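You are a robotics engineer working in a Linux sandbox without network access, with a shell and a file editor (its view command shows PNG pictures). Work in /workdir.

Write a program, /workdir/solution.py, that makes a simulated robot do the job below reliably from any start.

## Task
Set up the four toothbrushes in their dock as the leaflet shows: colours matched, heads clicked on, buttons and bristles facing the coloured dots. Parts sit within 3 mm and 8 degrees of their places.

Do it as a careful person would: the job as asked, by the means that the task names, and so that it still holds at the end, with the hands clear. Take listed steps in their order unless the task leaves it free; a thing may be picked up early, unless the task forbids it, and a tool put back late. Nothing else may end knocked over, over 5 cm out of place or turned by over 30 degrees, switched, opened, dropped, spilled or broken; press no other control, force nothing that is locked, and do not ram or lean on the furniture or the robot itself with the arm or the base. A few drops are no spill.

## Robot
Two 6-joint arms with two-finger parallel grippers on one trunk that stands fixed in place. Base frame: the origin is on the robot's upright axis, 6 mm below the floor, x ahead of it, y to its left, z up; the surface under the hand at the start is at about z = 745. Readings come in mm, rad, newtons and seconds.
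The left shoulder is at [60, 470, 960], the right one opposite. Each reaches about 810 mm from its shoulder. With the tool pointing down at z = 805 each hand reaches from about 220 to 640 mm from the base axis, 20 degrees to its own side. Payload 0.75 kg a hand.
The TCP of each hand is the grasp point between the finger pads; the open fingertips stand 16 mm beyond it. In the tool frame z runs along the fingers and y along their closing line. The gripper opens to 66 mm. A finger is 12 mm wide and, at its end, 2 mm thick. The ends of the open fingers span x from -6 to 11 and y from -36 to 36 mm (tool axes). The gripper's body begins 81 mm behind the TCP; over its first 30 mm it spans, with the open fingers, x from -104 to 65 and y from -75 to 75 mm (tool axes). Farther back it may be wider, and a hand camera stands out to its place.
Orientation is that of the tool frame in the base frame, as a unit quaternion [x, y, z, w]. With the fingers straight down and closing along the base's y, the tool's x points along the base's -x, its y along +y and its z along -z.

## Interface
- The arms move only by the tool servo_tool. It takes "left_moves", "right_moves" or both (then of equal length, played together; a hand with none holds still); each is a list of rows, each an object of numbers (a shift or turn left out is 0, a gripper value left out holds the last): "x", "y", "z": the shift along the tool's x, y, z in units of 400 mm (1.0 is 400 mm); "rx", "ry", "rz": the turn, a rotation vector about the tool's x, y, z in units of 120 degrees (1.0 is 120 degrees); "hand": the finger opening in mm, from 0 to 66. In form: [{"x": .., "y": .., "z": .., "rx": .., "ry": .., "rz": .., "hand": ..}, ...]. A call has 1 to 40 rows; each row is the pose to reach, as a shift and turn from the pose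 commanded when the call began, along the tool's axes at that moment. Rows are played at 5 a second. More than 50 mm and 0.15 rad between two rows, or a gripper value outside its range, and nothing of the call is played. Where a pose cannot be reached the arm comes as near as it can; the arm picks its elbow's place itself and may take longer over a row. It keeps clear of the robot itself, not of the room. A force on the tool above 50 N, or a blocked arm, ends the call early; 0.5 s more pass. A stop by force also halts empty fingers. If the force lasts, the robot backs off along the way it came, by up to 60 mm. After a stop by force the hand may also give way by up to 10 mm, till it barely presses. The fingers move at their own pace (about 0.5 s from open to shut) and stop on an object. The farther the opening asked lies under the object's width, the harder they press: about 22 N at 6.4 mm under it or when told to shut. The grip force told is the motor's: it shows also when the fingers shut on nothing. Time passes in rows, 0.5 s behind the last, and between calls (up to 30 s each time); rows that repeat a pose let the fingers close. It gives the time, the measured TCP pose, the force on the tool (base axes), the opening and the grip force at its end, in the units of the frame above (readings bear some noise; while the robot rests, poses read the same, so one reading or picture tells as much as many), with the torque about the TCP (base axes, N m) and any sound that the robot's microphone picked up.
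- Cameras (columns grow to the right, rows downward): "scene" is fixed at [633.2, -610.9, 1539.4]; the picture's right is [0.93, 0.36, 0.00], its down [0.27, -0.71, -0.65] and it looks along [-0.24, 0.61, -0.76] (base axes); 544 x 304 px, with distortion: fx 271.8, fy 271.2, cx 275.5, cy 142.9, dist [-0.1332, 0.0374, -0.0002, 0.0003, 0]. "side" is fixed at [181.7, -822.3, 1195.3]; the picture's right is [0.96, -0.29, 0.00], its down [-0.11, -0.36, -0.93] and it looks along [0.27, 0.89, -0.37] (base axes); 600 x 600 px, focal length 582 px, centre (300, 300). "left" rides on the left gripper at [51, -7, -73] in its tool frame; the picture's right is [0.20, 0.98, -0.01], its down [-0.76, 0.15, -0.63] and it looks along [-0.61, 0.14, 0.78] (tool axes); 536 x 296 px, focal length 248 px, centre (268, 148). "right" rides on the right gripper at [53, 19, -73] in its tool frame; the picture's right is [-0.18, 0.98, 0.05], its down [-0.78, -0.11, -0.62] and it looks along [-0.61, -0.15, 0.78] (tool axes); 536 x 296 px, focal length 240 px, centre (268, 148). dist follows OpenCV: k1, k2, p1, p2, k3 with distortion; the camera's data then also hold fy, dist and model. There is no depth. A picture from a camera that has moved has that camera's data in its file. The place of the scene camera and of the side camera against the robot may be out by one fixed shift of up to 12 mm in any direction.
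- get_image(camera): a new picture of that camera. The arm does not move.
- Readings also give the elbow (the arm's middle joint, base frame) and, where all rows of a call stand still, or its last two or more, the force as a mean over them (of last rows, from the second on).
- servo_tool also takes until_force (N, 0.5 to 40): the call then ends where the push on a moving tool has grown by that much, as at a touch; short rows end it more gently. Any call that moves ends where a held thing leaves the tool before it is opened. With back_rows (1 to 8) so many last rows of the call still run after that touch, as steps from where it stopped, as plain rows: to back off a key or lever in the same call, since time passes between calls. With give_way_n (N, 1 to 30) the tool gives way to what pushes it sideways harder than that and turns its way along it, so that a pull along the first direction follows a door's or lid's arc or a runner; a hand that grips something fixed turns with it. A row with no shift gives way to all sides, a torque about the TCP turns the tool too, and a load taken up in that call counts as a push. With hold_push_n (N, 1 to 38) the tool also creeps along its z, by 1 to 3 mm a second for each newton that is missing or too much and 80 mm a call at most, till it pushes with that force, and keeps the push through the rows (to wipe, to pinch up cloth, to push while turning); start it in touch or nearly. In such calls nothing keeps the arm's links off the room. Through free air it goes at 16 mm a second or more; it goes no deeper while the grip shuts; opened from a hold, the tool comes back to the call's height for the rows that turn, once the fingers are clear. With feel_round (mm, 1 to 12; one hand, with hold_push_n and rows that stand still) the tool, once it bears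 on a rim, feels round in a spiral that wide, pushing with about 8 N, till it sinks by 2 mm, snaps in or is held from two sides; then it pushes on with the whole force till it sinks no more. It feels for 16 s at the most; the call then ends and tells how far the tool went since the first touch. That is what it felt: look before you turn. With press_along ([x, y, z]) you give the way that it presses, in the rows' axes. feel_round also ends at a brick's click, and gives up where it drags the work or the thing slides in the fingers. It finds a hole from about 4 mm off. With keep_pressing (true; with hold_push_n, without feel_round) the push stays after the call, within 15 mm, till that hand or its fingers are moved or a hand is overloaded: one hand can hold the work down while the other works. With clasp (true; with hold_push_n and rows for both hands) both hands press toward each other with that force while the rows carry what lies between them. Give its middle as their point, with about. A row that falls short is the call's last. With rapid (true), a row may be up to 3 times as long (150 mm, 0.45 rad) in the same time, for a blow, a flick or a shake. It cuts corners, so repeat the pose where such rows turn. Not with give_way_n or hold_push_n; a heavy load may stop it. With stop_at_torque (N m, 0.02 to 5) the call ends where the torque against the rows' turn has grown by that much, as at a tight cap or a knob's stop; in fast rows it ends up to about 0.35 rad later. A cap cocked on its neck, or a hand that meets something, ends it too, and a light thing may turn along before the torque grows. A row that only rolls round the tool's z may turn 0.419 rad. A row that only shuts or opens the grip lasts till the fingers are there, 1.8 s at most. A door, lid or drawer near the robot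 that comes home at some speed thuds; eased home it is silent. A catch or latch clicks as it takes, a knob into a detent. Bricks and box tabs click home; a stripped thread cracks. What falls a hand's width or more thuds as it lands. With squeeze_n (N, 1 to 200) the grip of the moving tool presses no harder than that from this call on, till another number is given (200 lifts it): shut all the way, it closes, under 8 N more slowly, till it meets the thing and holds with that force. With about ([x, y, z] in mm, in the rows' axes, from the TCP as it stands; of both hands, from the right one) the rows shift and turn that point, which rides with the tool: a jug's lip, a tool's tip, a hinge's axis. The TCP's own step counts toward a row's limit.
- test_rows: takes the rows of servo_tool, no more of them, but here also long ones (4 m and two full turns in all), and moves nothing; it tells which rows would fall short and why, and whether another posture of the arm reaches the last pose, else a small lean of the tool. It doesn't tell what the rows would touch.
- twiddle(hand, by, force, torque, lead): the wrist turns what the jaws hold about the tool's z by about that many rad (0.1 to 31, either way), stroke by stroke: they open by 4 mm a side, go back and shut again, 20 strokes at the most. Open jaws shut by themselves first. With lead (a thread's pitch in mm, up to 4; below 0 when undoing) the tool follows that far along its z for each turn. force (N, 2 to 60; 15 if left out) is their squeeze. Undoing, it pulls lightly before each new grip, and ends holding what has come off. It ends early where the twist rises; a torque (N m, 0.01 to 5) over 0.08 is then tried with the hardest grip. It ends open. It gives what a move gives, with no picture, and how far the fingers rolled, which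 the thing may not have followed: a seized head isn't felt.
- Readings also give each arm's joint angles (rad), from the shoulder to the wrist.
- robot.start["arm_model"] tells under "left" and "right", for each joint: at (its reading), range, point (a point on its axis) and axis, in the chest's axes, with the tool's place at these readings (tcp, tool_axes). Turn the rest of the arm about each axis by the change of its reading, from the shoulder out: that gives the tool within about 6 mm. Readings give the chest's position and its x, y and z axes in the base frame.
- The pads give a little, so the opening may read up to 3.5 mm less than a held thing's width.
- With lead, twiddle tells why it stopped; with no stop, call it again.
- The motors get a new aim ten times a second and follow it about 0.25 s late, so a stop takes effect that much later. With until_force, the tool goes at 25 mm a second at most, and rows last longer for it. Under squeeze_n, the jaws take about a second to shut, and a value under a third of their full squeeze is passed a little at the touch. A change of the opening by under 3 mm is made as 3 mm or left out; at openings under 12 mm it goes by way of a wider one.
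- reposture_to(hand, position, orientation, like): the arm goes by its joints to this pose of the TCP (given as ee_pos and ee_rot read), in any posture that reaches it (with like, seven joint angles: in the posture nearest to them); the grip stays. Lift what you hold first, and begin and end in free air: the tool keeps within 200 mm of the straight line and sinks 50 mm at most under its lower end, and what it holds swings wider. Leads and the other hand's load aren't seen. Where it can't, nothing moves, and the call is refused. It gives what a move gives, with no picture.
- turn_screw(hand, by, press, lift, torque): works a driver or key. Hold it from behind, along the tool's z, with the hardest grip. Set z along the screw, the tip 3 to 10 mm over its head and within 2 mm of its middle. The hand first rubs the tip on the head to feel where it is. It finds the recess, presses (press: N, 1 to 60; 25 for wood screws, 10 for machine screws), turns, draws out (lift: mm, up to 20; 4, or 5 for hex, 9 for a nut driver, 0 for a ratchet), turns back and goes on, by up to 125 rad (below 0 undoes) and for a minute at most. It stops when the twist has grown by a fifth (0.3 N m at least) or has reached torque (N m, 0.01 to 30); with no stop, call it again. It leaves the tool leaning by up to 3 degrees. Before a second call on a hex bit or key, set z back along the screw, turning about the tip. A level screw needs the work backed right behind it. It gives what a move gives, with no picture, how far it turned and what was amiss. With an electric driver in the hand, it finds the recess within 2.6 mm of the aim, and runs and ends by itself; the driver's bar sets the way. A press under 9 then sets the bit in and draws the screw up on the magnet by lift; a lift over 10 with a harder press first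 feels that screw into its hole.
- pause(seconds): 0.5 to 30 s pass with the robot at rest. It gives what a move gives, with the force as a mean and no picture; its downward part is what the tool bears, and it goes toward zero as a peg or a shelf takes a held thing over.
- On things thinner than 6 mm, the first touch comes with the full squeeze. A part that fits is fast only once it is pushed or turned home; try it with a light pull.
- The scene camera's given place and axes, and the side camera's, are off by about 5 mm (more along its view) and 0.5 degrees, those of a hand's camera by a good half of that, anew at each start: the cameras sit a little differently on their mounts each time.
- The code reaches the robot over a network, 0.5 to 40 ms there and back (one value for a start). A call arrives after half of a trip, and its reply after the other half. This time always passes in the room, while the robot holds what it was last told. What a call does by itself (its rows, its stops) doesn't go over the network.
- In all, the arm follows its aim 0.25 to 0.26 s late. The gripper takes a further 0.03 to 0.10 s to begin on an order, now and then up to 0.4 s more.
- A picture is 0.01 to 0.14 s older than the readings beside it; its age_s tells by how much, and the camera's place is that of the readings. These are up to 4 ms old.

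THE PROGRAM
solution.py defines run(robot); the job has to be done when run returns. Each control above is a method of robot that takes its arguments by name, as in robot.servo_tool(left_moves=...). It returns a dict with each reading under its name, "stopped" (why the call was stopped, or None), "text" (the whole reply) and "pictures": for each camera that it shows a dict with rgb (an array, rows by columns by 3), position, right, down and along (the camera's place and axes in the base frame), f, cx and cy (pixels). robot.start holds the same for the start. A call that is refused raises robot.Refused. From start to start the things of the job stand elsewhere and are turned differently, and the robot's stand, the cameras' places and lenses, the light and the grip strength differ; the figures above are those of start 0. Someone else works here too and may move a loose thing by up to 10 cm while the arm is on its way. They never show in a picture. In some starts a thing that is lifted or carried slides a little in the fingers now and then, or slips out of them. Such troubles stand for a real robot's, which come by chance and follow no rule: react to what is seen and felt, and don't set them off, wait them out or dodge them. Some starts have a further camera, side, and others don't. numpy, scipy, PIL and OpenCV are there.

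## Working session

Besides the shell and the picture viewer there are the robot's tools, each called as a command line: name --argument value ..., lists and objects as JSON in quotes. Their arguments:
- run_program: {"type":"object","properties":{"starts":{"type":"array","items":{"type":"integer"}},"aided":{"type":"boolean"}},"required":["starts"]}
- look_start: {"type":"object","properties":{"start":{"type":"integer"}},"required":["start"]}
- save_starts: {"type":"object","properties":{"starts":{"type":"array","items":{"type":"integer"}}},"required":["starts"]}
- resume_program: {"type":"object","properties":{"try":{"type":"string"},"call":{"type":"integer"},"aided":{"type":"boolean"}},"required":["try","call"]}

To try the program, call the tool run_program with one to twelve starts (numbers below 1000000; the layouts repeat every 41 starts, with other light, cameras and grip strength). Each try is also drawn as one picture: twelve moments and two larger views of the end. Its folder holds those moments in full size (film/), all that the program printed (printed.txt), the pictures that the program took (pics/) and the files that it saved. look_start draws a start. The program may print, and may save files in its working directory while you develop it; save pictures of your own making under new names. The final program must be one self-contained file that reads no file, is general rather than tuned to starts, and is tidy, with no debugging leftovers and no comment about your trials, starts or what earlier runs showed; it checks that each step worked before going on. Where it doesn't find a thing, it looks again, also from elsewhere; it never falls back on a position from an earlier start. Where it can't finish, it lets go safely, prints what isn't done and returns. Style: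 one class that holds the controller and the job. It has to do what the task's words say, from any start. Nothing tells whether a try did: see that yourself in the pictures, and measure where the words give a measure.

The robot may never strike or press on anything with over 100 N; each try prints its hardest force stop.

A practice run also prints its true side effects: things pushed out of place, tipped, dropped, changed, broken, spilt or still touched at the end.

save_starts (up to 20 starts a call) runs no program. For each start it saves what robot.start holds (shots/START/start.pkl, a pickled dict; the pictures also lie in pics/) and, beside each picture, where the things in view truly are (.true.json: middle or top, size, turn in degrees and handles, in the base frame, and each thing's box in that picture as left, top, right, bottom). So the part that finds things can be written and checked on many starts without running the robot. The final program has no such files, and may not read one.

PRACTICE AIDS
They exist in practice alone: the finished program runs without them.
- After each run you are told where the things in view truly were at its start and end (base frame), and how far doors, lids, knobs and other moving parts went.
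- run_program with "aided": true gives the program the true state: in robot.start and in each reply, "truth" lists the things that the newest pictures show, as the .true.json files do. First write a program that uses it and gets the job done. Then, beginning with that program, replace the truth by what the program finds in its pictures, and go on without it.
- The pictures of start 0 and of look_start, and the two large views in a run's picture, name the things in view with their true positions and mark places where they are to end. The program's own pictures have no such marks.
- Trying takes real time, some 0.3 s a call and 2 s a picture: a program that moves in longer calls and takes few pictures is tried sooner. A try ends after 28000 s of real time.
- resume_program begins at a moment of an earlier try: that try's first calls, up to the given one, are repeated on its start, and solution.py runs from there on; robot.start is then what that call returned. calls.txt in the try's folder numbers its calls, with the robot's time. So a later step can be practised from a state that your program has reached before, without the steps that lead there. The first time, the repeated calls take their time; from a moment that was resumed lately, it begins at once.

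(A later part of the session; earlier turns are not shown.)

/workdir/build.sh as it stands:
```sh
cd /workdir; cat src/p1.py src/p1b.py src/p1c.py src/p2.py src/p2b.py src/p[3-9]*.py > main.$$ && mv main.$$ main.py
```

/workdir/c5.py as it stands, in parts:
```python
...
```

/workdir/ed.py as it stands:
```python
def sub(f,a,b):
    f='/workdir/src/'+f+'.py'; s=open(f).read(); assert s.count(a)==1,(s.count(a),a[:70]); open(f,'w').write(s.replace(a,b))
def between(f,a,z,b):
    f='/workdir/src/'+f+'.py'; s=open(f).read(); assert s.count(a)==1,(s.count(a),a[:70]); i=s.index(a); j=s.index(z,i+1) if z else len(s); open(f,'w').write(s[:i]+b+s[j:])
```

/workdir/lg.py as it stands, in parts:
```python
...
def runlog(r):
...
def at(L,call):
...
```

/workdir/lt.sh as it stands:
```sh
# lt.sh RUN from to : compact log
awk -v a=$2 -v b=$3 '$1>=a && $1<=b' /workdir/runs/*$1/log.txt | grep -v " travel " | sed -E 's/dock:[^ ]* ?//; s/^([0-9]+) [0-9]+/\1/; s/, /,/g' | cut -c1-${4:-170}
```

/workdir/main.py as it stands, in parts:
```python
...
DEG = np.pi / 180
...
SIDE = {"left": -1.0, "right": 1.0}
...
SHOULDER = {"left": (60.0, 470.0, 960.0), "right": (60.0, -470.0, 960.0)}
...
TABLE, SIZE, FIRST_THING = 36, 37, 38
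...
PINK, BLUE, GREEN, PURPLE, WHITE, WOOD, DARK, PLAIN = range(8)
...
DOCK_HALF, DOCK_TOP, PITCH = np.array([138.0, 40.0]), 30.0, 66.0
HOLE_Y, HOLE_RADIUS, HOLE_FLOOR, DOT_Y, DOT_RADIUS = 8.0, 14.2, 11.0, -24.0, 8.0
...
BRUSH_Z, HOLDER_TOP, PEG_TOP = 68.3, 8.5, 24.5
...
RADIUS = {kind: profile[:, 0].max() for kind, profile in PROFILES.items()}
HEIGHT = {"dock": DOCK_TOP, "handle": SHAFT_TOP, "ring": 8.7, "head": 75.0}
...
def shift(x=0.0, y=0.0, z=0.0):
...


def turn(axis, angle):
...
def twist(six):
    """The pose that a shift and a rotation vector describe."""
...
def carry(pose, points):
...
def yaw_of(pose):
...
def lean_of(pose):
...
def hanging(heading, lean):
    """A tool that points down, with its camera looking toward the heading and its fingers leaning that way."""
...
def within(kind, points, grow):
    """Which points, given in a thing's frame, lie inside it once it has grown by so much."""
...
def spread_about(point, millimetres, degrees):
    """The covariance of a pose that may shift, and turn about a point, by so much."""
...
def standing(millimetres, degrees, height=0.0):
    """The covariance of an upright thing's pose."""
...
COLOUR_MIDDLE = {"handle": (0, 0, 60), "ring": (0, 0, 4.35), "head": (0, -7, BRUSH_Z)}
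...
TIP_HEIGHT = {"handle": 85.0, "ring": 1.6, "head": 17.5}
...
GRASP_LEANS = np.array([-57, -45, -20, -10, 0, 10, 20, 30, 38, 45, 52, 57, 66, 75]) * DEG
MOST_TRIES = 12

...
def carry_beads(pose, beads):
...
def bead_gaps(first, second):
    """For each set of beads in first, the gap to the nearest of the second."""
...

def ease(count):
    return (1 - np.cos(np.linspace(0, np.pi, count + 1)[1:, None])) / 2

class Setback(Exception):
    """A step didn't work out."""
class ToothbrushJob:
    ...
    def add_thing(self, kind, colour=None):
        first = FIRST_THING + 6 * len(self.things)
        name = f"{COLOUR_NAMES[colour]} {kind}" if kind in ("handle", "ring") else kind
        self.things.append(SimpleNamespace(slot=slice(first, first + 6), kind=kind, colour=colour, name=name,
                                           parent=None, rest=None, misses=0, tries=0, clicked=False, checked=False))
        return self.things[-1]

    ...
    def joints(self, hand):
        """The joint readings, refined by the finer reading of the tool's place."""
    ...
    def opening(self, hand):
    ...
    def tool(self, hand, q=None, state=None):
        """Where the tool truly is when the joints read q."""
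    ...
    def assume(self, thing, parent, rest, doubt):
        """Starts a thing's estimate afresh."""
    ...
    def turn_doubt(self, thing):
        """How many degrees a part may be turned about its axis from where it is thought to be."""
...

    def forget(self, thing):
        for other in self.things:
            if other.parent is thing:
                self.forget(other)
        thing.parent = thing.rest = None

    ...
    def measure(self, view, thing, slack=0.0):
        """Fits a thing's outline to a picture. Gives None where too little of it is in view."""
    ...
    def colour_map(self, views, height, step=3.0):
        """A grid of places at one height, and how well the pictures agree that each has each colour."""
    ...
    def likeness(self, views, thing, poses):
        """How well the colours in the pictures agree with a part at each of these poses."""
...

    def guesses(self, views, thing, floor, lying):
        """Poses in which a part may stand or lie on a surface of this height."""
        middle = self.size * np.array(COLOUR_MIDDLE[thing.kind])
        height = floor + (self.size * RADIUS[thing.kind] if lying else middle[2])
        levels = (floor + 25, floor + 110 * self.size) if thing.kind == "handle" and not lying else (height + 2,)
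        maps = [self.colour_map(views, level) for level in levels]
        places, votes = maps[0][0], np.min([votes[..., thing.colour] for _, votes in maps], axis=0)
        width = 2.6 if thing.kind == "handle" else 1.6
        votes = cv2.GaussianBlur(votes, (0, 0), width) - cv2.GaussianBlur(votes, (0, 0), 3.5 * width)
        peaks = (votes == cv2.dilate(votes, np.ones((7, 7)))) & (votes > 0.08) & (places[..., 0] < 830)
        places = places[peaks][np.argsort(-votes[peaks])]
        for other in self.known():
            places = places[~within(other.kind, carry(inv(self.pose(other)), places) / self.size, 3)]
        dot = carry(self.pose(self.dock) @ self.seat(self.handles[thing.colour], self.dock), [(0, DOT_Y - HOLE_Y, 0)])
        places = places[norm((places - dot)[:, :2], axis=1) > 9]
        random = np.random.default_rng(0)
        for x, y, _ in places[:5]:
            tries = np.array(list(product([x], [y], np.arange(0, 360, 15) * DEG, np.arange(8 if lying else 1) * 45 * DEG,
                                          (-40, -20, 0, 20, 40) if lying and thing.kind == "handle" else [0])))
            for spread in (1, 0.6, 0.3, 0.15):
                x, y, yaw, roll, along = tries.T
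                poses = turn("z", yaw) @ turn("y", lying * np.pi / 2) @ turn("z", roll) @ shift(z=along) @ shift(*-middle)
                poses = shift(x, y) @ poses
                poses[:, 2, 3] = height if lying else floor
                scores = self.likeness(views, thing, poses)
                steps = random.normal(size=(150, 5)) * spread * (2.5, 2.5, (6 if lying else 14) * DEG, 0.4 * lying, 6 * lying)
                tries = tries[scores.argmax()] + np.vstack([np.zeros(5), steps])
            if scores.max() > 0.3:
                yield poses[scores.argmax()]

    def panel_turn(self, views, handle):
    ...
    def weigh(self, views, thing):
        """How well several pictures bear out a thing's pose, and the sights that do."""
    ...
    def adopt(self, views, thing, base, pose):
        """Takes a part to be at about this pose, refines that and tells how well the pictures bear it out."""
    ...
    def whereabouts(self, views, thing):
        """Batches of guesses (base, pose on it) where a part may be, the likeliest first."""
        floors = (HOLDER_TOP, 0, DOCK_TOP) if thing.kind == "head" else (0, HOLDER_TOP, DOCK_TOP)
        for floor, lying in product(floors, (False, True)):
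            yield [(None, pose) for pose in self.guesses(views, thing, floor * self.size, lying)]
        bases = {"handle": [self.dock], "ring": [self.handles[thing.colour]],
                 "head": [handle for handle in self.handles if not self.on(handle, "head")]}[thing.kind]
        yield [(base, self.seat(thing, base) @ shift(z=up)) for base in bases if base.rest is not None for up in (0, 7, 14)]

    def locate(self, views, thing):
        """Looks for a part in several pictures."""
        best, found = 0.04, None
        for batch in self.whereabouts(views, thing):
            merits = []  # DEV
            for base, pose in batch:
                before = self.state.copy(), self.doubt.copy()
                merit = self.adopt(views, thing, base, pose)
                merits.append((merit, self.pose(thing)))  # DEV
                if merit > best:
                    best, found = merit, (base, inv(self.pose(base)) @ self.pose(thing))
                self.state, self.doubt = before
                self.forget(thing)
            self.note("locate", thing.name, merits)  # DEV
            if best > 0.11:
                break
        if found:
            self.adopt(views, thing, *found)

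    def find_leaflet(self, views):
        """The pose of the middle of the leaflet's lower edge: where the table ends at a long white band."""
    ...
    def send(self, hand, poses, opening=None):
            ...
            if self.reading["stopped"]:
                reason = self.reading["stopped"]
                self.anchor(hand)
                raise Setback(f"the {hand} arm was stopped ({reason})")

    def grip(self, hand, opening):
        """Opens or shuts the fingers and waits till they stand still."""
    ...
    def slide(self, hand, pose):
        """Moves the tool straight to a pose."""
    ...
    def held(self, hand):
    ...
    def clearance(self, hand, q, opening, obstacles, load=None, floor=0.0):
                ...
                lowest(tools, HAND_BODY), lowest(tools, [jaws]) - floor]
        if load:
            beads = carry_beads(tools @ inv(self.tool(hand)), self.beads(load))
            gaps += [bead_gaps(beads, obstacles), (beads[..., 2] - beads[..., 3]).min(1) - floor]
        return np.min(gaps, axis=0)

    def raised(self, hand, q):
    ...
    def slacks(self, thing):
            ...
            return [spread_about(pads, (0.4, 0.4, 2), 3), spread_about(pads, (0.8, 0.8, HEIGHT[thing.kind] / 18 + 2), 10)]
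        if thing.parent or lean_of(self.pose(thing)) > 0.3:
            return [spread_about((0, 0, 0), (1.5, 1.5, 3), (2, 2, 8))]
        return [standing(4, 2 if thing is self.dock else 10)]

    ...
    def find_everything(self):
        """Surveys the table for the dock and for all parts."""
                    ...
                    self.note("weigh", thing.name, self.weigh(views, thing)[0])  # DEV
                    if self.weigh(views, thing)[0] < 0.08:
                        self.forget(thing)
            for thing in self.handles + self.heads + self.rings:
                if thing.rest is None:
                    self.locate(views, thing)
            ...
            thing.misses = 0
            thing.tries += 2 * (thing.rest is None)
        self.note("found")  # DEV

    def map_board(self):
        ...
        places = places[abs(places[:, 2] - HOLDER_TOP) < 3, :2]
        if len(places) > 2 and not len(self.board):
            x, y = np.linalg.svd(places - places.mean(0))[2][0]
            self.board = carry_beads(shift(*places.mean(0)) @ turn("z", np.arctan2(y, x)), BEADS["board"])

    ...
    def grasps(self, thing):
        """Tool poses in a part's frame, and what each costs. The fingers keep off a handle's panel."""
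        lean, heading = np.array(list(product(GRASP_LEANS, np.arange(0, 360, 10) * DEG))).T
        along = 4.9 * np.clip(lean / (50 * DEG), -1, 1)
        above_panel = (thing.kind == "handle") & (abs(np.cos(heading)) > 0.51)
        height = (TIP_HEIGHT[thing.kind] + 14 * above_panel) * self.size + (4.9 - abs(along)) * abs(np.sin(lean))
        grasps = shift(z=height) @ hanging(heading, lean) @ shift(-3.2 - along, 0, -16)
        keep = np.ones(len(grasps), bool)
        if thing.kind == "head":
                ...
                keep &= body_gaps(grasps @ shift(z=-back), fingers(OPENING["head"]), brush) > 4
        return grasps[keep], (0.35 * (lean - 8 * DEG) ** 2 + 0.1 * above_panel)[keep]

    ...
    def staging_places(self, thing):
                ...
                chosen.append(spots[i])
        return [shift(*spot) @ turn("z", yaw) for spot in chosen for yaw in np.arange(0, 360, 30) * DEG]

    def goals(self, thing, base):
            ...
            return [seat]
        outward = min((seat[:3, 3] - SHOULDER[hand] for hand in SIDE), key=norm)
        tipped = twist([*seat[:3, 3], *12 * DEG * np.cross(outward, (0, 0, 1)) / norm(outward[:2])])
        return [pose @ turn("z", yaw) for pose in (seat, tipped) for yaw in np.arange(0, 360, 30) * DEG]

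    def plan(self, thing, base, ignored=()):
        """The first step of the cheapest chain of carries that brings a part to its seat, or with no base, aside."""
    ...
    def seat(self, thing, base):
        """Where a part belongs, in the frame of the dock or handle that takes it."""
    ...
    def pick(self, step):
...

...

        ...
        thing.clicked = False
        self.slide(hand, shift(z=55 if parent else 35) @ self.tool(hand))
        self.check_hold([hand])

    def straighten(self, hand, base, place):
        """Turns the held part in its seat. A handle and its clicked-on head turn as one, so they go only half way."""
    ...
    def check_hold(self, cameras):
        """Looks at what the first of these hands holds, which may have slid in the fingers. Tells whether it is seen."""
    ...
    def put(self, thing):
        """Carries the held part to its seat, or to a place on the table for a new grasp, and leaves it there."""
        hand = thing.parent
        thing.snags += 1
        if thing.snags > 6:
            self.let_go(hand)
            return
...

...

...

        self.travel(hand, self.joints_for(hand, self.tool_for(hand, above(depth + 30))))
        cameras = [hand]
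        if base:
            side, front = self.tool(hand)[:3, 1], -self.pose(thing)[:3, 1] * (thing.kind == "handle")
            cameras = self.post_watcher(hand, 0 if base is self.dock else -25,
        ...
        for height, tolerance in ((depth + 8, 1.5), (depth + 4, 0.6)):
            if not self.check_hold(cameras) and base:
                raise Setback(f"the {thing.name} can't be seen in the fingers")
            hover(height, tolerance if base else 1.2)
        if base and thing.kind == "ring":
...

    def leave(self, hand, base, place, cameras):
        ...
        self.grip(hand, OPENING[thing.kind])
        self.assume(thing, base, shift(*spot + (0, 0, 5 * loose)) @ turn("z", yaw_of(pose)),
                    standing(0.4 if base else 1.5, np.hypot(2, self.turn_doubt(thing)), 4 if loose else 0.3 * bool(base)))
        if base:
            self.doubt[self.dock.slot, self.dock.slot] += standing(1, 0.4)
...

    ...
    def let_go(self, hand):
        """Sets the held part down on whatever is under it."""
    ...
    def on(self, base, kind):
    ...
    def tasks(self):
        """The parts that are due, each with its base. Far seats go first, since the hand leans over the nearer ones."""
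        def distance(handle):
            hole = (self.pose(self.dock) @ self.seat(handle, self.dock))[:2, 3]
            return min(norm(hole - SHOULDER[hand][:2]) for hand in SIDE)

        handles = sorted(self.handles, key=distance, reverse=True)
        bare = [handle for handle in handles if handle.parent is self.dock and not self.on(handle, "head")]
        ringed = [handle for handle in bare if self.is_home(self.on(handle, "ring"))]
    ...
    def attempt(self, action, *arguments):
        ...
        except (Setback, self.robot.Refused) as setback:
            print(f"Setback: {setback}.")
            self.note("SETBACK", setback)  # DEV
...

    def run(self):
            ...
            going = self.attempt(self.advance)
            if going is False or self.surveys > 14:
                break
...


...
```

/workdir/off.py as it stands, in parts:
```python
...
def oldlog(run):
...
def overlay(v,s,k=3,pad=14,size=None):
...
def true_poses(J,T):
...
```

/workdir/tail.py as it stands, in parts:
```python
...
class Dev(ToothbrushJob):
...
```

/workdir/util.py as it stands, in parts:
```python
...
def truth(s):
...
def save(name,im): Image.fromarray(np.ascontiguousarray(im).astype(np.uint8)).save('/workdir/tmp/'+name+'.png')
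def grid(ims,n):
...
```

```bash
cd /workdir && python - <<'E'
from ed import *
sub('p2b','''        middle = self.size * np.array(COLOUR_MIDDLE[thing.kind])
        height = floor + (self.size * RADIUS[thing.kind] if lying else middle[2])
        levels = (floor + 25, floor + 110 * self.size) if thing.kind == "handle" and not lying else (height + 2,)
        maps = [self.colour_map(views, level) for level in levels]
        places, votes = maps[0][0], np.min([votes[..., thing.colour] for _, votes in maps], axis=0)
        width = 2.6 if thing.kind == "handle" else 1.6
        votes = cv2.GaussianBlur(votes, (0, 0), width) - cv2.GaussianBlur(votes, (0, 0), 3.5 * width)
        peaks = (votes == cv2.dilate(votes, np.ones((7, 7)))) & (votes > 0.08) & (places[..., 0] < 830)
        places = places[peaks][np.argsort(-votes[peaks])]
        for other in self.known():
            places = places[~within(other.kind, carry(inv(self.pose(other)), places) / self.size, 3)]
        dot = carry(self.pose(self.dock) @ self.seat(self.handles[thing.colour], self.dock), [(0, DOT_Y - HOLE_Y, 0)])
        places = places[norm((places - dot)[:, :2], axis=1) > 9]
        random = np.random.default_rng(0)
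        for x, y, _ in places[:5]:
            tries = np.array(list(product([x], [y], np.arange(0, 360, 15) * DEG, np.arange(8 if lying else 1) * 45 * DEG,
                                          (-40, -20, 0, 20, 40) if lying and thing.kind == "handle" else [0])))
''','''        middle = self.size * np.array(COLOUR_MIDDLE[thing.kind])
        height = self.size * floor + (self.size * RADIUS[thing.kind] if lying else middle[2])
        levels = (height - 35, height + 50) if thing.kind == "handle" and not lying else (height + 2,)
        places = self.patches(views, thing.colour, 2.6 if thing.kind == "handle" else 1.6, floor, levels)
        if lying and thing.kind == "head":
            places = np.vstack([places, self.patches(views, WHITE, 2, floor, levels)])
        random = np.random.default_rng(0)
        for x, y, _ in places:
            tries = np.array(list(product([x], [y], np.arange(0, 360, 15) * DEG, np.arange(8 if lying else 1) * 45 * DEG,
                                          middle[2] - np.arange(14, min(HEIGHT[thing.kind], 110), 18) if lying and middle[2] > 14 else [0])))
''')
sub('p2b','''                poses[:, 2, 3] = height if lying else floor
''','''                poses[:, 2, 3] = height if lying else self.size * floor
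''')
sub('p2b','''            if scores.max() > 0.3:
                yield poses[scores.argmax()]
''','''            pose = poses[scores.argmax()]
            rivals = [self.likeness(views, SimpleNamespace(kind=thing.kind, colour=colour), pose[None]) for colour in range(4)]
            if scores.max() > max(0.3, 0.8 * np.max(rivals)):
                yield pose
''')
sub('p2b','''    def guesses(self, views, thing, floor, lying):
''','''    def patches(self, views, colour, width, floor, levels):
        """The plainest patches of a colour over the table, the board or the dock that no known thing explains."""
        maps = [self.colour_map(views, level) for level in levels]
        places, votes = maps[0][0], np.min([votes[..., colour] for _, votes in maps], axis=0)
        votes = cv2.GaussianBlur(votes, (0, 0), width) - cv2.GaussianBlur(votes, (0, 0), 3.5 * width)
        peaks = (votes == cv2.dilate(votes, np.ones((7, 7)))) & (votes > 0.08) & (places[..., 0] < 830)
        places = places[peaks][np.argsort(-votes[peaks])]
        dots = [((place - 1.5) * PITCH, DOT_Y, DOCK_TOP, DOT_RADIUS) for place in range(4)]
        known = np.vstack([carry_beads(self.pose(self.dock), self.size * np.array(dots)), *map(self.beads, self.known())])
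        beads = np.insert(places, 3, 0, 1)[:, None]
        keep = bead_gaps(beads, known) > 2
        keep &= within("dock", carry(inv(self.pose(self.dock)), places * (1, 1, 0)) / self.size, 0) == (floor == DOCK_TOP)
        if len(self.board):
            off_board = bead_gaps(beads * (1, 1, 0, 0), self.board)
            keep &= off_board < 25 if floor == HOLDER_TOP else off_board > -6
        return places[keep][:5]

    def guesses(self, views, thing, floor, lying):
''')
sub('p2b','''        for floor, lying in product(floors, (False, True)):
            yield [(None, pose) for pose in self.guesses(views, thing, floor * self.size, lying)]
''','''        for floor, lying in product(floors, (False, True)):
            if floor != HOLDER_TOP or thing.kind == "head" or len(self.board):
                yield [(None, pose) for pose in self.guesses(views, thing, floor, lying)]
''')
sub('p1c','''MOST_TRIES''','''FALLEN_LEANS = np.array([-120, -105, -90, -75, 90, 105, 120]) * DEG
MOST_TRIES''')
sub('p4','''        lean, heading = np.array(list(product(GRASP_LEANS, np.arange(0, 360, 10) * DEG))).T
        along = 4.9 * np.clip(lean / (50 * DEG), -1, 1)
        above_panel = (thing.kind == "handle") & (abs(np.cos(heading)) > 0.51)
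        height = (TIP_HEIGHT[thing.kind] + 14 * above_panel) * self.size + (4.9 - abs(along)) * abs(np.sin(lean))
        grasps = shift(z=height) @ hanging(heading, lean) @ shift(-3.2 - along, 0, -16)
''','''        leans = np.r_[GRASP_LEANS, FALLEN_LEANS] if self.fallen(thing) else GRASP_LEANS
        lows = (0, 1) if self.fallen(thing) and thing.kind == "handle" else (0,)
        lean, heading, low = np.array(list(product(leans, np.arange(0, 360, 10) * DEG, lows))).T
        corner = np.interp(abs(lean) / DEG, (0, 50, 75, 105), (0, 4.9, 4.9, -4.9))
        beyond = np.interp(abs(lean) / DEG, (66, 90, 114), (0, 3.5, 0))
        above_panel = (thing.kind == "handle") & (abs(np.cos(heading)) > 0.51)
        height = np.where(low, 30, TIP_HEIGHT[thing.kind] + 14 * above_panel) * self.size + (4.9 - corner) * abs(np.sin(lean))
        grasps = shift(z=height) @ hanging(heading, lean) @ shift(-3.2 - corner * np.sign(lean), 0, beyond - 16)
''')
sub('p4','''(0.35 * (lean - 8 * DEG) ** 2 + 0.1 * above_panel)[keep]''','''(0.35 * (lean - 8 * DEG) ** 2 + 0.1 * above_panel + low)[keep]''')
sub('p4','''        return [shift(*spot) @ turn("z", yaw) for spot in chosen for yaw in np.arange(0, 360, 30) * DEG]
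''','''        stances = [np.eye(4)]
        if self.fallen(thing) and thing.kind != "ring":
            roll = np.arctan2(*self.pose(thing)[2, :2])
            stances.append(shift(z=self.size * RADIUS[thing.kind]) @ turn("x", np.pi / 2) @ turn("z", roll))
        return [shift(*spot) @ turn("z", yaw * DEG) @ stance for spot, yaw, stance in product(chosen, range(0, 360, 30), stances)]
''')
sub('p4','''thing.parent or lean_of(self.pose(thing)) > 0.3:''','''thing.parent or self.fallen(thing):''')
sub('p2','''    def forget(self, thing):
''','''    def fallen(self, thing):
        return lean_of(self.pose(thing)) > 0.4

    def forget(self, thing):
''')
sub('p2b','''            pose = poses[scores.argmax()]
''','''            pose = poses[scores.argmax()]
            if lying and thing.kind == "ring" and pose[:2, 2] @ outward(pose)[:2] > 0:
                pose = pose @ shift(z=2 * middle[2]) @ turn("x", np.pi)
''')
sub('p1c','''def ease(count):''','''def outward(pose):
    """The level way from the nearer shoulder to a pose."""
    return min(((pose[:3, 3] - SHOULDER[hand]) * (1, 1, 0) for hand in SIDE), key=norm)


def ease(count):''')
sub('p4','''        outward = min((seat[:3, 3] - SHOULDER[hand] for hand in SIDE), key=norm)
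        tipped = twist([*seat[:3, 3], *12 * DEG * np.cross(outward, (0, 0, 1)) / norm(outward[:2])])
''','''        tipped = twist([*seat[:3, 3], *12 * DEG * np.cross(outward(seat), (0, 0, 1)) / norm(outward(seat))])
''')
sub('p5','''        def distance(handle):
            hole = (self.pose(self.dock) @ self.seat(handle, self.dock))[:2, 3]
            return min(norm(hole - SHOULDER[hand][:2]) for hand in SIDE)

        handles = sorted(self.handles, key=distance, reverse=True)
''','''        handles = sorted(self.handles, key=lambda handle: -norm(outward(self.pose(self.dock) @ self.seat(handle, self.dock))))
''')
sub('p5','''        self.assume(thing, base, shift(*spot + (0, 0, 5 * loose)) @ turn("z", yaw_of(pose)),
                    standing(0.4 if base else 1.5, np.hypot(2, self.turn_doubt(thing)), 4 if loose else 0.3 * bool(base)))
''','''        if self.fallen(thing):
            self.assume(thing, None, pose, spread_about((0, 0, HEIGHT[thing.kind] / 2), 2, (4, 4, 15)))
        else:
            self.assume(thing, base, shift(*spot + (0, 0, 5 * loose)) @ turn("z", yaw_of(pose)),
                        standing(0.4 if base else 1.5, np.hypot(2, self.turn_doubt(thing)), 4 if loose else 0.3 * bool(base)))
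''')
E
cat > g3.py <<'E'
# g3.py RUN call : redo the search of the survey that ended at this call
from lg import *
L=runlog(sys.argv[1])
for c0 in map(int,sys.argv[2:]):
    cs=[c for c,_,_ in L[1] if c0-44<=c<=c0][-20:]; V=[at(L,c)[1] for c in cs]; J=at(L,cs[-1])[0]
    T={}
    for c,v,d in L[1]:
        if c in cs:
            for t in d['seen_truth']: T[t['name'],tuple(np.round(np.array(t['centre'])/4))]=t
    print(c0,[(t['name'][:4]+t['name'][-5:],t['centre'],t.get('tilt')) for t in T.values() if t.get('tilt',0)>20 and 'leaf' not in t['name']],'table',round(J.state[TABLE]))
    for t in J.known():
        if J.fallen(t): J.forget(t)
    def note(k,*w):
        if k=='locate' and any(m>.03 for m,p in w[1]):
            H=HEIGHT[w[0].split()[-1]]/2*J.size
            print('  ',w[0],*['%.2f@%.0f,%.0f,%.0ft%.0f'%(m,*carry(p,[(0,0,H)])[0],lean_of(p)/DEG) for m,p in w[1] if m>.03])
    J.survey=lambda:V; J.note=note; t0=time.time(); J.find_everything(); print('   time',round(time.time()-t0),'missing',[t.name for t in J.things if t.rest is None])
    for t in J.known():
        if J.fallen(t):
            t0=time.time(); b=J.dock if t.kind=='handle' else J.handles[t.colour] if t.kind=='ring' else [h for h in J.handles if not J.on(h,'head')][0]
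            s=J.plan(t,b); print('   plan',t.name,round(s.cost,1),getattr(s,'chain',None),round(time.time()-t0))
E
(python g3.py 021_start10 1150 1310 & python g3.py 021_start6 280 651 > tmp/o1; wait; cat tmp/o1); grep -n " found" runs/021_start8/log.txt | tail -2
```

```text
1150 [('blue ring', [396.0, 90.0, 873.0], 180), ('brus head', [463.0, -178.0, 750.0], 94), ('brus head', [455.0, -16.0, 750.0], 94), ('brus head', [464.0, -209.0, 750.0], 83)] table 742
   head 0.06@458,-209,13t85
   head 0.18@449,-16,6t95 0.07@456,-178,9t93 0.08@457,-178,8t95 0.17@449,-16,6t95 0.08@457,-209,13t89
   head 0.05@458,-209,13t87
   head 0.09@456,-178,8t93 0.08@456,-178,8t95 0.06@458,-209,11t87
   head 0.03@378,87,37t85 0.04@437,163,29t79
   head 0.07@457,-209,13t85
   head 0.11@458,-209,11t88
   time 52 missing []
   plan head 9.3 [('L', 75, 2.1), ('L', 57, 0.3), ('L', 10, 0.0)] 1
   plan head 9.5 [('R', 90, 2.1), ('R', 66, 0.8)] 1
   plan head 5.1 [('R', 52, 0.3), ('R', 45, 0.1)] 5
1310 [('blue ring', [396.0, 90.0, 873.0], 180), ('brus head', [463.0, -178.0, 750.0], 94), ('brus head', [455.0, -16.0, 750.0], 94), ('brus head', [464.0, -209.0, 750.0], 83)] table 742
   head 0.11@456,-178,14t85
   head 0.05@417,-163,13t91
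   head 0.08@449,-15,6t93 0.15@458,-209,10t86 0.14@449,-16,6t94 0.09@458,-209,9t90
   head 0.05@419,-163,13t89
   head 0.09@450,-15,6t93 0.04@450,-18,8t93
   head 0.06@375,81,34t89
   time 39 missing []
   plan head 4.7 [('R', 75, 1.0)] 1
   plan head 8.8 [('R', 66, 3.4), ('R', 45, 0.1)] 7
   plan head 12.4 [('L', 75, 2.1), ('L', 66, 2.9), ('L', 10, 0.0)] 1
280 [('pinkandle', [214.0, 464.0, 754.0], 90), ('greeandle', [238.0, 192.0, 753.0], 91)] table 742
   pink handle 0.22@213,468,13t91 0.15@201,439,13t87 0.04@820,723,15t89
   green handle 0.27@236,195,12t90 0.28@236,195,12t90
   time 12 missing []
   plan pink handle 5.9 [('L', 66, 0.5), ('L', 30, 0.2)] 3
   plan green handle 10.8 [('L', 105, 2.8), ('L', 52, 0.2), ('L', 30, 0.1)] 5
651 [('pinkandle', [214.0, 464.0, 754.0], 90), ('greeandle', [238.0, 192.0, 753.0], 91), ('purp ring', [440.0, -35.0, 750.0], 90)] table 742
   pink handle 0.21@212,467,14t90 0.18@200,436,15t88 0.03@831,638,15t91
   green handle 0.30@236,195,12t90 0.30@236,196,12t91
   purple ring 0.05@440,-33,4t0
   purple ring 0.23@440,-32,9t91
   time 15 missing []
   plan pink handle 5.0 [('L', 52, 0.3), ('R', 45, 0.2)] 3
   plan green handle 11.5 [('L', 90, 3.2), ('L', 52, 0.3), ('R', 30, 0.1)] 5
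   plan purple ring 4.5 [('L', 90, 0.7)] 3
588:980 2220 found
612:1020 2323 found
```

```bash
cd /workdir && python - <<'E'
from ed import *
sub('p2b','''        keep &= within("dock", carry(inv(self.pose(self.dock)), places * (1, 1, 0)) / self.size, 0) == (floor == DOCK_TOP)
        if len(self.board):
            off_board = bead_gaps(beads * (1, 1, 0, 0), self.board)
            keep &= off_board < 25 if floor == HOLDER_TOP else off_board > -6
        return places[keep][:5]
''','''        keep &= within("dock", carry(inv(self.pose(self.dock)), places * (1, 1, 0)) / self.size, 0) == (floor == DOCK_TOP)
        return places[keep]
''')
sub('p2b','''        """The plainest patches of a colour over the table, the board or the dock that no known thing explains."""''',
'''        """The patches of a colour over a floor that no known thing explains, the plainest first."""''')
sub('p2b','''        if lying and thing.kind == "head":
            places = np.vstack([places, self.patches(views, WHITE, 2, floor, levels)])
        random = np.random.default_rng(0)
        for x, y, _ in places:
''','''        if lying and thing.kind == "head":
            places = np.vstack([places[:4], self.patches(views, WHITE, 2, floor, levels)])
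        off_board = bead_gaps(np.c_[places[:, :2], 0 * places[:, :2]][:, None], self.board)
        if floor == HOLDER_TOP and (lying or thing.kind != "head"):
            places = places[off_board < 3]
        elif not floor:
            places = places[off_board > -6]
        random = np.random.default_rng(0)
        for x, y, _ in places[:9 if lying else 5]:
''')
sub('p2b','''        floors = (HOLDER_TOP, 0, DOCK_TOP) if thing.kind == "head" else (0, HOLDER_TOP, DOCK_TOP)
        for floor, lying in product(floors, (False, True)):
            if floor != HOLDER_TOP or thing.kind == "head" or len(self.board):
                yield [(None, pose) for pose in self.guesses(views, thing, floor, lying)]
''','''        for lying in (False, True):
            yield [(None, pose) for floor in (0, HOLDER_TOP, DOCK_TOP) for pose in self.guesses(views, thing, floor, lying)]
''')
sub('p4','''        if len(places) > 2 and not len(self.board):
''','''        if len(places) > 2 and bead_gaps(np.c_[places, 0 * places][:, None], self.board).max() > 0:
''')
# slipped parts
sub('p3','''                reason = self.reading["stopped"]
''','''                reason = self.reading["stopped"]
                if "left the tool" in reason and self.held(hand):
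                    self.held(hand).snags = MOST_SNAGS
''')
sub('p1c','MOST_TRIES = 12','MOST_TRIES, MOST_SNAGS, MOST_SEARCHES = 12, 5, 5')
sub('p5','''        thing.snags += 1
        if thing.snags > 6:
''','''        thing.snags += 1
        if thing.snags > MOST_SNAGS:
''')
sub('p5','''        self.slide(hand, shift(z=55 if parent else 35) @ self.tool(hand))
        self.check_hold([hand])
''','''        self.slide(hand, shift(z=55 if parent else 35) @ self.tool(hand))
        if self.check_hold([hand]) is False and thing.tries < 4:
            self.let_go(hand)
''')
sub('p5','''            if not self.check_hold(cameras) and base:
                raise Setback(f"the {thing.name} can't be seen in the fingers")
''','''            seen = self.check_hold(cameras)
            if seen is False or base and not seen:
                thing.snags += 1
                raise Setback(f"the {thing.name} can't be seen in the fingers")
''')
# searching again
sub('p2','misses=0, tries=0,','misses=0, searches=0, tries=0,')
sub('p4','''            thing.tries += 2 * (thing.rest is None)
''','''            thing.searches = thing.searches + 1 if thing.rest is None else 0
''')
sub('p5','''        if load:
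            self.put(load)
        elif any(thing.tries < MOST_TRIES and (thing.rest is None or thing.misses > 2) for thing in self.things):
            self.find_everything()
''','''        searches = min((thing.searches for thing in self.things
                        if thing.tries < MOST_TRIES and (thing.rest is None or thing.misses > 2)), default=MOST_SEARCHES)
        if load:
            self.put(load)
        elif searches < (2 if tasks else MOST_SEARCHES):
            self.find_everything()
''')
sub('p5','self.surveys > 14','self.surveys > 24')
sub('p4','''                    if self.weigh(views, thing)[0] < 0.08:
''','''                    if self.weigh(views, thing)[0] < 0.06:
''')
E
grep -h " weigh " runs/02*/log.txt runs/019*/log.txt | awk '{k=$(NF-1); v=$NF; print k, v}' | sort -k1,1 -k2,2n | awk '{a[$1]=a[$1] " " $2; n[$1]++} END{for(k in a) print k, n[k], substr(a[k],1,170)}'
for r in runs/019* runs/02*; do awk '/ gripped /{g=1;next} g&&/ looked /{g=0; print}' $r/log.txt; done | grep -E "(head|ring|handle)(\?|!!) " | sed -E 's/dock:[^ ]* ?//' | cut -c1-150 | head -20
```

```text
ring 64  0.09 0.09 0.10 0.10 0.10 0.10 0.11 0.11 0.11 0.12 0.12 0.12 0.12 0.12 0.13 0.13 0.13 0.13 0.13 0.13 0.13 0.13 0.13 0.14 0.14 0.14 0.14 0.14 0.14 0.14 0.14 0.14 0.15 0.15
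head 113  0.00 0.00 0.01 0.09 0.10 0.12 0.12 0.12 0.12 0.14 0.14 0.14 0.14 0.15 0.15 0.15 0.15 0.15 0.16 0.16 0.17 0.17 0.17 0.17 0.17 0.17 0.17 0.18 0.18 0.18 0.18 0.18 0.18 0.18
handle 26  0.17 0.17 0.18 0.18 0.18 0.18 0.18 0.20 0.20 0.20 0.21 0.23 0.25 0.25 0.26 0.27 0.27 0.28 0.29 0.29 0.30 0.30 0.30 0.30 0.30 0.31
262 635 looked r pink ring!! 0.45/-0.00/33; green ring 0.73/0.14/48 | green ring:[4.1,3.1,0.7]t0/0
142 362 looked l blue handle 0.90/0.21/172; purple ring!! 0.39/0.00/62 | blue handle:[-6.6,3.2,0.9]y-35t0/0
177 409 looked l pink handle 0.90/0.33/181; head!! 0.52/0.00/61; head!! 0.48/-0.00/122 | pink handle:[-7.0,0.9,1.3]y-4t0/0
853 2011 looked r purple ring 0.96/0.53/49; head!! 0.46/-0.00/136 | purple ring:[-5.0,0.5,1.1]t1/0
894 2103 looked r head 0.86/0.92/145; head!! 0.54/0.00/164 | head:[-5.7,-0.0,0.8]y-1t1/0
```

```bash
cd /workdir && cat > x2.py <<'E'

_pick = Dev.pick; _swing = Dev.swing; counts = {}; arm = [None]; RNG = []
def drop(s, hand):
    s.note('DROP', s.held(hand).name, s.pose(s.held(hand))[:3, 3]); s.held(hand).snags = MOST_SNAGS
    s.grip(hand, s.opening(hand) + 8); raise Setback('let fall')
def pick(s, step):
    if not RNG: RNG.append(np.random.default_rng(int(abs(s.state[TABLE]) * 1000)))
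    _pick(s, step); k = step.thing.kind
    if step.thing.tries == 1 and s.held(step.hand):
        counts[k] = counts.get(k, RNG[0].integers(0, 3)) + 1
        if counts[k] == 3:
            if RNG[0].random() < .25: drop(s, step.hand)
            arm[0] = step.thing
def swing(s, hand, goal):
    if arm[0] is not None and s.held(hand) is arm[0] and norm((s.tool(hand, goal) - s.tool(hand))[:2, 3]) > 100:
        arm[0] = None; _swing(s, hand, s.joints(hand) + RNG[0].uniform(.2, .9) * (goal - s.joints(hand))); drop(s, hand)
    _swing(s, hand, goal)
Dev.pick, Dev.swing = pick, swing
E
sed -i 's/^            print(f"Setback: {setback}.")$/            print(f"Setback: {setback}.")  # FINAL/' src/p5.py; cat > dev.sh <<'E'
cd /workdir; sh build.sh; grep -v "# FINAL" main.py | cat - tail.py $1 > solution.py
E
sh dev.sh x2.py; python -c "import solution"; (python g3.py 021_start8 1020 & python c5.py 0 > tmp/o1; wait; cut -c1-220 tmp/o1)
```

```text
1020 [('blue ring', [541.0, 107.0, 865.0], 180), ('brus head', [549.0, -197.0, 748.0], 89)] table 735
   head 0.04@818,-58,43t0
   head 0.16@550,-193,13t90 0.09@551,-191,12t88 0.16@551,-194,15t90 0.03@659,30,35t90 0.04@664,27,31t90
   time 20 missing []
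   plan head 9.4 [('R', 90, 2.1), ('L', 66, 0.4)] 1
1 13 44  1/-1(1.4) 0/-1(9.1) 0/-0(1.0) 0/-0(0.8) 1 391 1 1 2/-0 2/0 8/-1 3/-1 [(0.11, 0.01), (0.15, 0.2), (0.11, 0.13)] 0.33 0.0
3 13 41  2/-3(9.6) 3/9(9.4) 1/1(1.3) 0/0(0.8) 4 3 3 2 9/1 3/1 2/2 2/-0 [(0.15, 0.0), (0.17, 0.22), (0.15, 0.02)] 0.34 0.06
7 13 40  1/5(9.6) 1/9(9.1) 1/0(0.7) 1/0(1.0) 1 1 2 1 1/-1 1/-1 1/-1 1/-1 [(0.23, 0), (0.17, 0.21), (0.14, 0.05)] 0.35 0.12
12 13 42  1/0(0.6) 2/2(0.8) 1/-1(1.3) 1/1(1.3) 3 2 1 2 3/0 3/1 3/-1 9/1 [(0.2, 0), (0.18, 0.22), (0.13, 0.0)] 0.37 0.13
21 13 36  1/2(1.0) 0/2(0.8) 1/0(0.6) 1/-1(0.8) 1 0 1 1 2/1 8/-1 3/0 3/-3 [(0.22, 0), (0.14, 0.16), (0.16, 0.05)] 0.36 0.12
30 13 38  2/0(0.7) 2/2(9.0) 2/-2(1.2) 2/2(0.9) 2 2 1 2 9/2 4/0 4/-0 3/1 [(0.17, 0.0), (0.17, 0.29), (0.14, 0.06)] 0.36 0.0
```

```bash
cd /workdir && python - <<'E'
from ed import *
sub('p2b','''        if floor == HOLDER_TOP and (lying or thing.kind != "head"):
            places = places[off_board < 3]
''','''        if floor == HOLDER_TOP and (len(self.board) or thing.kind != "head"):
            places = places[off_board < 3]
''')
sub('p2b','''        for lying in (False, True):
            yield [(None, pose) for floor in (0, HOLDER_TOP, DOCK_TOP) for pose in self.guesses(views, thing, floor, lying)]
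''','''        for lying, floors in ((False, [HOLDER_TOP]), (False, [0, DOCK_TOP]), (True, [0, HOLDER_TOP, DOCK_TOP])):
            yield [(None, pose) for floor in floors for pose in self.guesses(views, thing, floor, lying)]
''')
sub('p4','''        if len(places) > 2 and bead_gaps(np.c_[places, 0 * places][:, None], self.board).max() > 0:
''','''        if len(places) > 2 and not len(self.board):
''')
sub('p4','''            for thing in self.handles + self.heads + self.rings:
''','''            if sum(head.rest is None for head in self.heads) > 2:
                self.board = np.zeros((0, 4))
            for thing in self.handles + self.heads + self.rings:
''')
sub('p4','''        return [standing(4, 2 if thing is self.dock else 10)]''','''        return [standing(4, 2 if thing is self.dock else 10, 3 * (thing.kind == "head"))]''')
E
(python c5.py 1 > tmp/o2 & python c5.py 0 > tmp/o1; wait; cut -c1-220 tmp/o1 tmp/o2); sh dev.sh x2.py
```

```text
1 13 32  1/-1(1.4) 1/-1(9.1) 0/-0(1.0) 1/-0(0.8) 0 2 0 1 2/-1 1/-0 1/-0 1/-1 [(0.11, 0.01), (0.15, 0.01), (0.13, 0.04)] 0.31 0.11
3 13 28  2/-3(9.6) 3/10(9.4) 1/1(1.3) 1/0(0.8) 4 3 3 2 1/1 2/1 1/-0 1/1 [(0.15, 0.0), (0.17, 0.03), (0.13, 0.03)] 0.34 0.13
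7 13 28  1/5(9.6) 1/9(9.1) 1/0(0.7) 1/0(1.0) 1 1 2 1 1/-1 1/-1 1/-1 1/-1 [(0.23, 0), (0.17, 0.02), (0.14, 0.05)] 0.35 0.12
12 13 27  1/0(0.6) 1/2(0.8) 1/-1(1.3) 1/1(1.3) 2 2 2 1 2/0 2/1 2/-1 2/-0 [(0.2, 0), (0.18, 0.02), (0.14, 0.01)] 0.37 0.12
21 13 25  0/2(1.0) 1/2(0.8) 1/0(0.6) 1/-0(0.8) 1 0 1 1 1/0 1/-0 1/0 1/-3 [(0.22, 0), (0.14, 0.01), (0.13, 0.05)] 0.36 0.12
30 13 27  2/0(0.7) 2/2(9.0) 2/-2(1.2) 3/2(0.9) 2 2 1 2 1/0 2/1 2/-1 2/-0 [(0.17, 0.0), (0.19, 0.02), (0.15, 0.07)] 0.36 0.15
2 13 35  0/0(0.8) 1/-0(9.4) 1/4(9.6) 1/8(9.7) 411 1 824 1 1/1 1/4 1/1 1/-0 [(0.15, 0.0), (0.17, 0.03), (0.1, 0.17)] 0.36 0.0
5 13 28  2/-0(1.2) 1/-1(0.8) 1/1(8.9) 1/5(9.3) 1 1 2 2 3/-1 2/1 2/-0 3/1 [(0.13, 0.0), (0.17, 0.05), (0.14, 0.08)] 0.32 0.14
9 13 25  1/-1(0.9) 1/0(1.3) 0/-2(9.2) 1/-0(1.4) 1 1 0 1 1/-2 1/-1 1/-1 2/-5 [(0.16, 0), (0.12, 0.01), (0.13, 0.01)] 0.37 0.12
17 13 27  2/-1(0.8) 3/2(1.5) 2/-3(1.4) 2/0(0.9) 1 1 0 1 1/-2 1/0 1/1 1/1 [(0.15, 0.07), (0.15, 0.05), (0.15, 0.03)] 0.33 0.14
26 13 29  2/0(1.1) 2/-0(9.1) 1/-1(8.9) 1/1(9.4) 3 3 1 3 2/-1 2/-0 2/1 3/0 [(0.16, 0.03), (0.18, 0.02), (0.12, 0.01)] 0.34 0.11
38 13 28  1/2(0.8) 1/-0(1.0) 1/1(0.7) 1/8(9.4) 1 0 1 0 1/-1 0/-3 1/-3 0/-3 [(0.15, 0.0), (0.14, 0.01), (0.12, 0.06)] 0.32 0.12
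```

```bash
cd /workdir && cat > g4.py <<'E'
from off import *
s=int(sys.argv[1]); J,V=oldlog(f'016_start{s}'); J.survey=lambda:V
def note(k,*w):
    if k=='locate' and 'ring' in w[0] and w[1]: print('  ',w[0],*['%.2f@%.0f,%.0f,%.0ft%.0f'%(m,*p[:3,3],lean_of(p)/DEG) for m,p in w[1] if m>.03])
J.note=note; J.find_everything(); print([(u.name,Q[:2,3]) for u,Q in true_poses(J,truth(s)) if u.kind=='ring'],J.pose(J.dock)[:2,3])
ims=[]
for t in (J.rings[0],J.rings[2]):
    for v in V:
        m=J.measure(v,t)
        if m and m.good and len(ims)<12: o=overlay(v,m,pad=25,size=150); im=np.zeros((152,152,3),np.uint8); im[:o.shape[0],:o.shape[1]]=o; ims.append(im)
save('a',grid(ims,6))
E
python g4.py 2
```

```text
   pink ring 0.10@288,-41,0t0 0.05@738,679,0t0
   pink ring 0.06@288,-37,8t89
   pink ring 0.17@501,290,113t0
   blue ring 0.17@372,-366,0t0
   green ring 0.10@408,-254,0t0
   green ring 0.07@410,-252,4t93
   green ring 0.11@300,556,111t0 0.04@300,556,120t0
   purple ring 0.15@537,-211,0t0
[('pink ring', array([288.5 , -41.59])), ('blue ring', array([ 372.29, -365.38])), ('green ring', array([ 409.02, -253.29])), ('purple ring', array([ 537.92, -210.98]))] [381.07 136.64]
```

View /workdir/tmp/a.png

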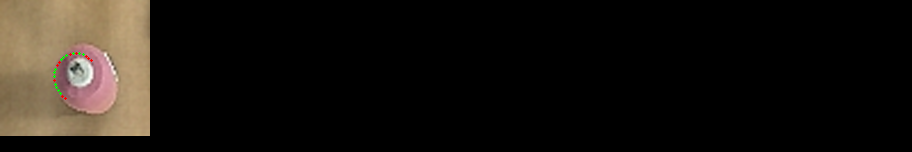

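```bash
cd /workdir && python - <<'E'
from ed import *
sub('p2b','''        bases = {"handle": [self.dock], "ring": [self.handles[thing.colour]],
                 "head": [handle for handle in self.handles if not self.on(handle, "head")]}[thing.kind]
        yield [(base, self.seat(thing, base) @ shift(z=up)) for base in bases if base.rest is not None for up in (0, 7, 14)]
''','''        base = thing.brought_to
        if base in self.known() and (base is self.dock or not self.on(base, thing.kind)):
            yield [(base, self.seat(thing, base) @ shift(z=up)) for up in (0, 7, 14)]
''')
sub('p2b','''                merit = self.adopt(views, thing, base, pose)
''','''                merit = self.adopt(views, thing, base, pose) * (0.7 if base or norm(outward(pose)) > 660 else 1)
''')
sub('p2b','''            if best > 0.11:
''','''            if best > 0.09:
''')
sub('p2b','''        if found:
            self.adopt(views, thing, *found)
''','''        if found:
            self.adopt(views, thing, *found)
            (thing.parent or thing).checked = thing.checked = False
''')
sub('p2','parent=None, rest=None, misses=0, searches=0, tries=0, clicked=False, checked=False))','''parent=None, rest=None, aim=None, brought_to=None, clicked=False,
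                                           checked=False, misses=0, searches=0, tries=0, snags=0))''')
sub('p5','''        cameras = [hand]
        if base:
''','''        cameras, thing.brought_to = [hand], base
        if base:
''')
E
python - <<'E'
import sys; sys.path.insert(0,'/workdir')
from off import *
D={}
for s in range(41):
    for t in truth(s):
        k=t['name'].split()[-1]; D.setdefault(k,[]).append(round(norm(outward(shift(*t['centre'])))))
for k in D: print(k,sorted(D[k])[-6:],min(D[k]))
E
python g4.py 2; sh dev.sh x2.py
```

```text
dock [642, 648, 667, 673, 686, 686] 443
handle [662, 663, 663, 677, 683, 693] 197
ring [662, 663, 673, 677, 683, 687] 208
head [616, 633, 639, 640, 657, 662] 318
holder [548, 552, 552, 565, 616, 628] 364
leaflet [765, 780, 783, 790, 792, 798] 639
box [770] 770
   pink ring 0.10@288,-41,0t0 0.04@738,679,0t0
   blue ring 0.17@372,-366,0t0
   green ring 0.11@408,-254,0t0
   purple ring 0.16@537,-211,0t0
[('pink ring', array([288.4 , -41.54])), ('blue ring', array([ 372.13, -365.35])), ('green ring', array([ 408.88, -253.27])), ('purple ring', array([ 537.78, -210.98]))] [381.   136.67]
```

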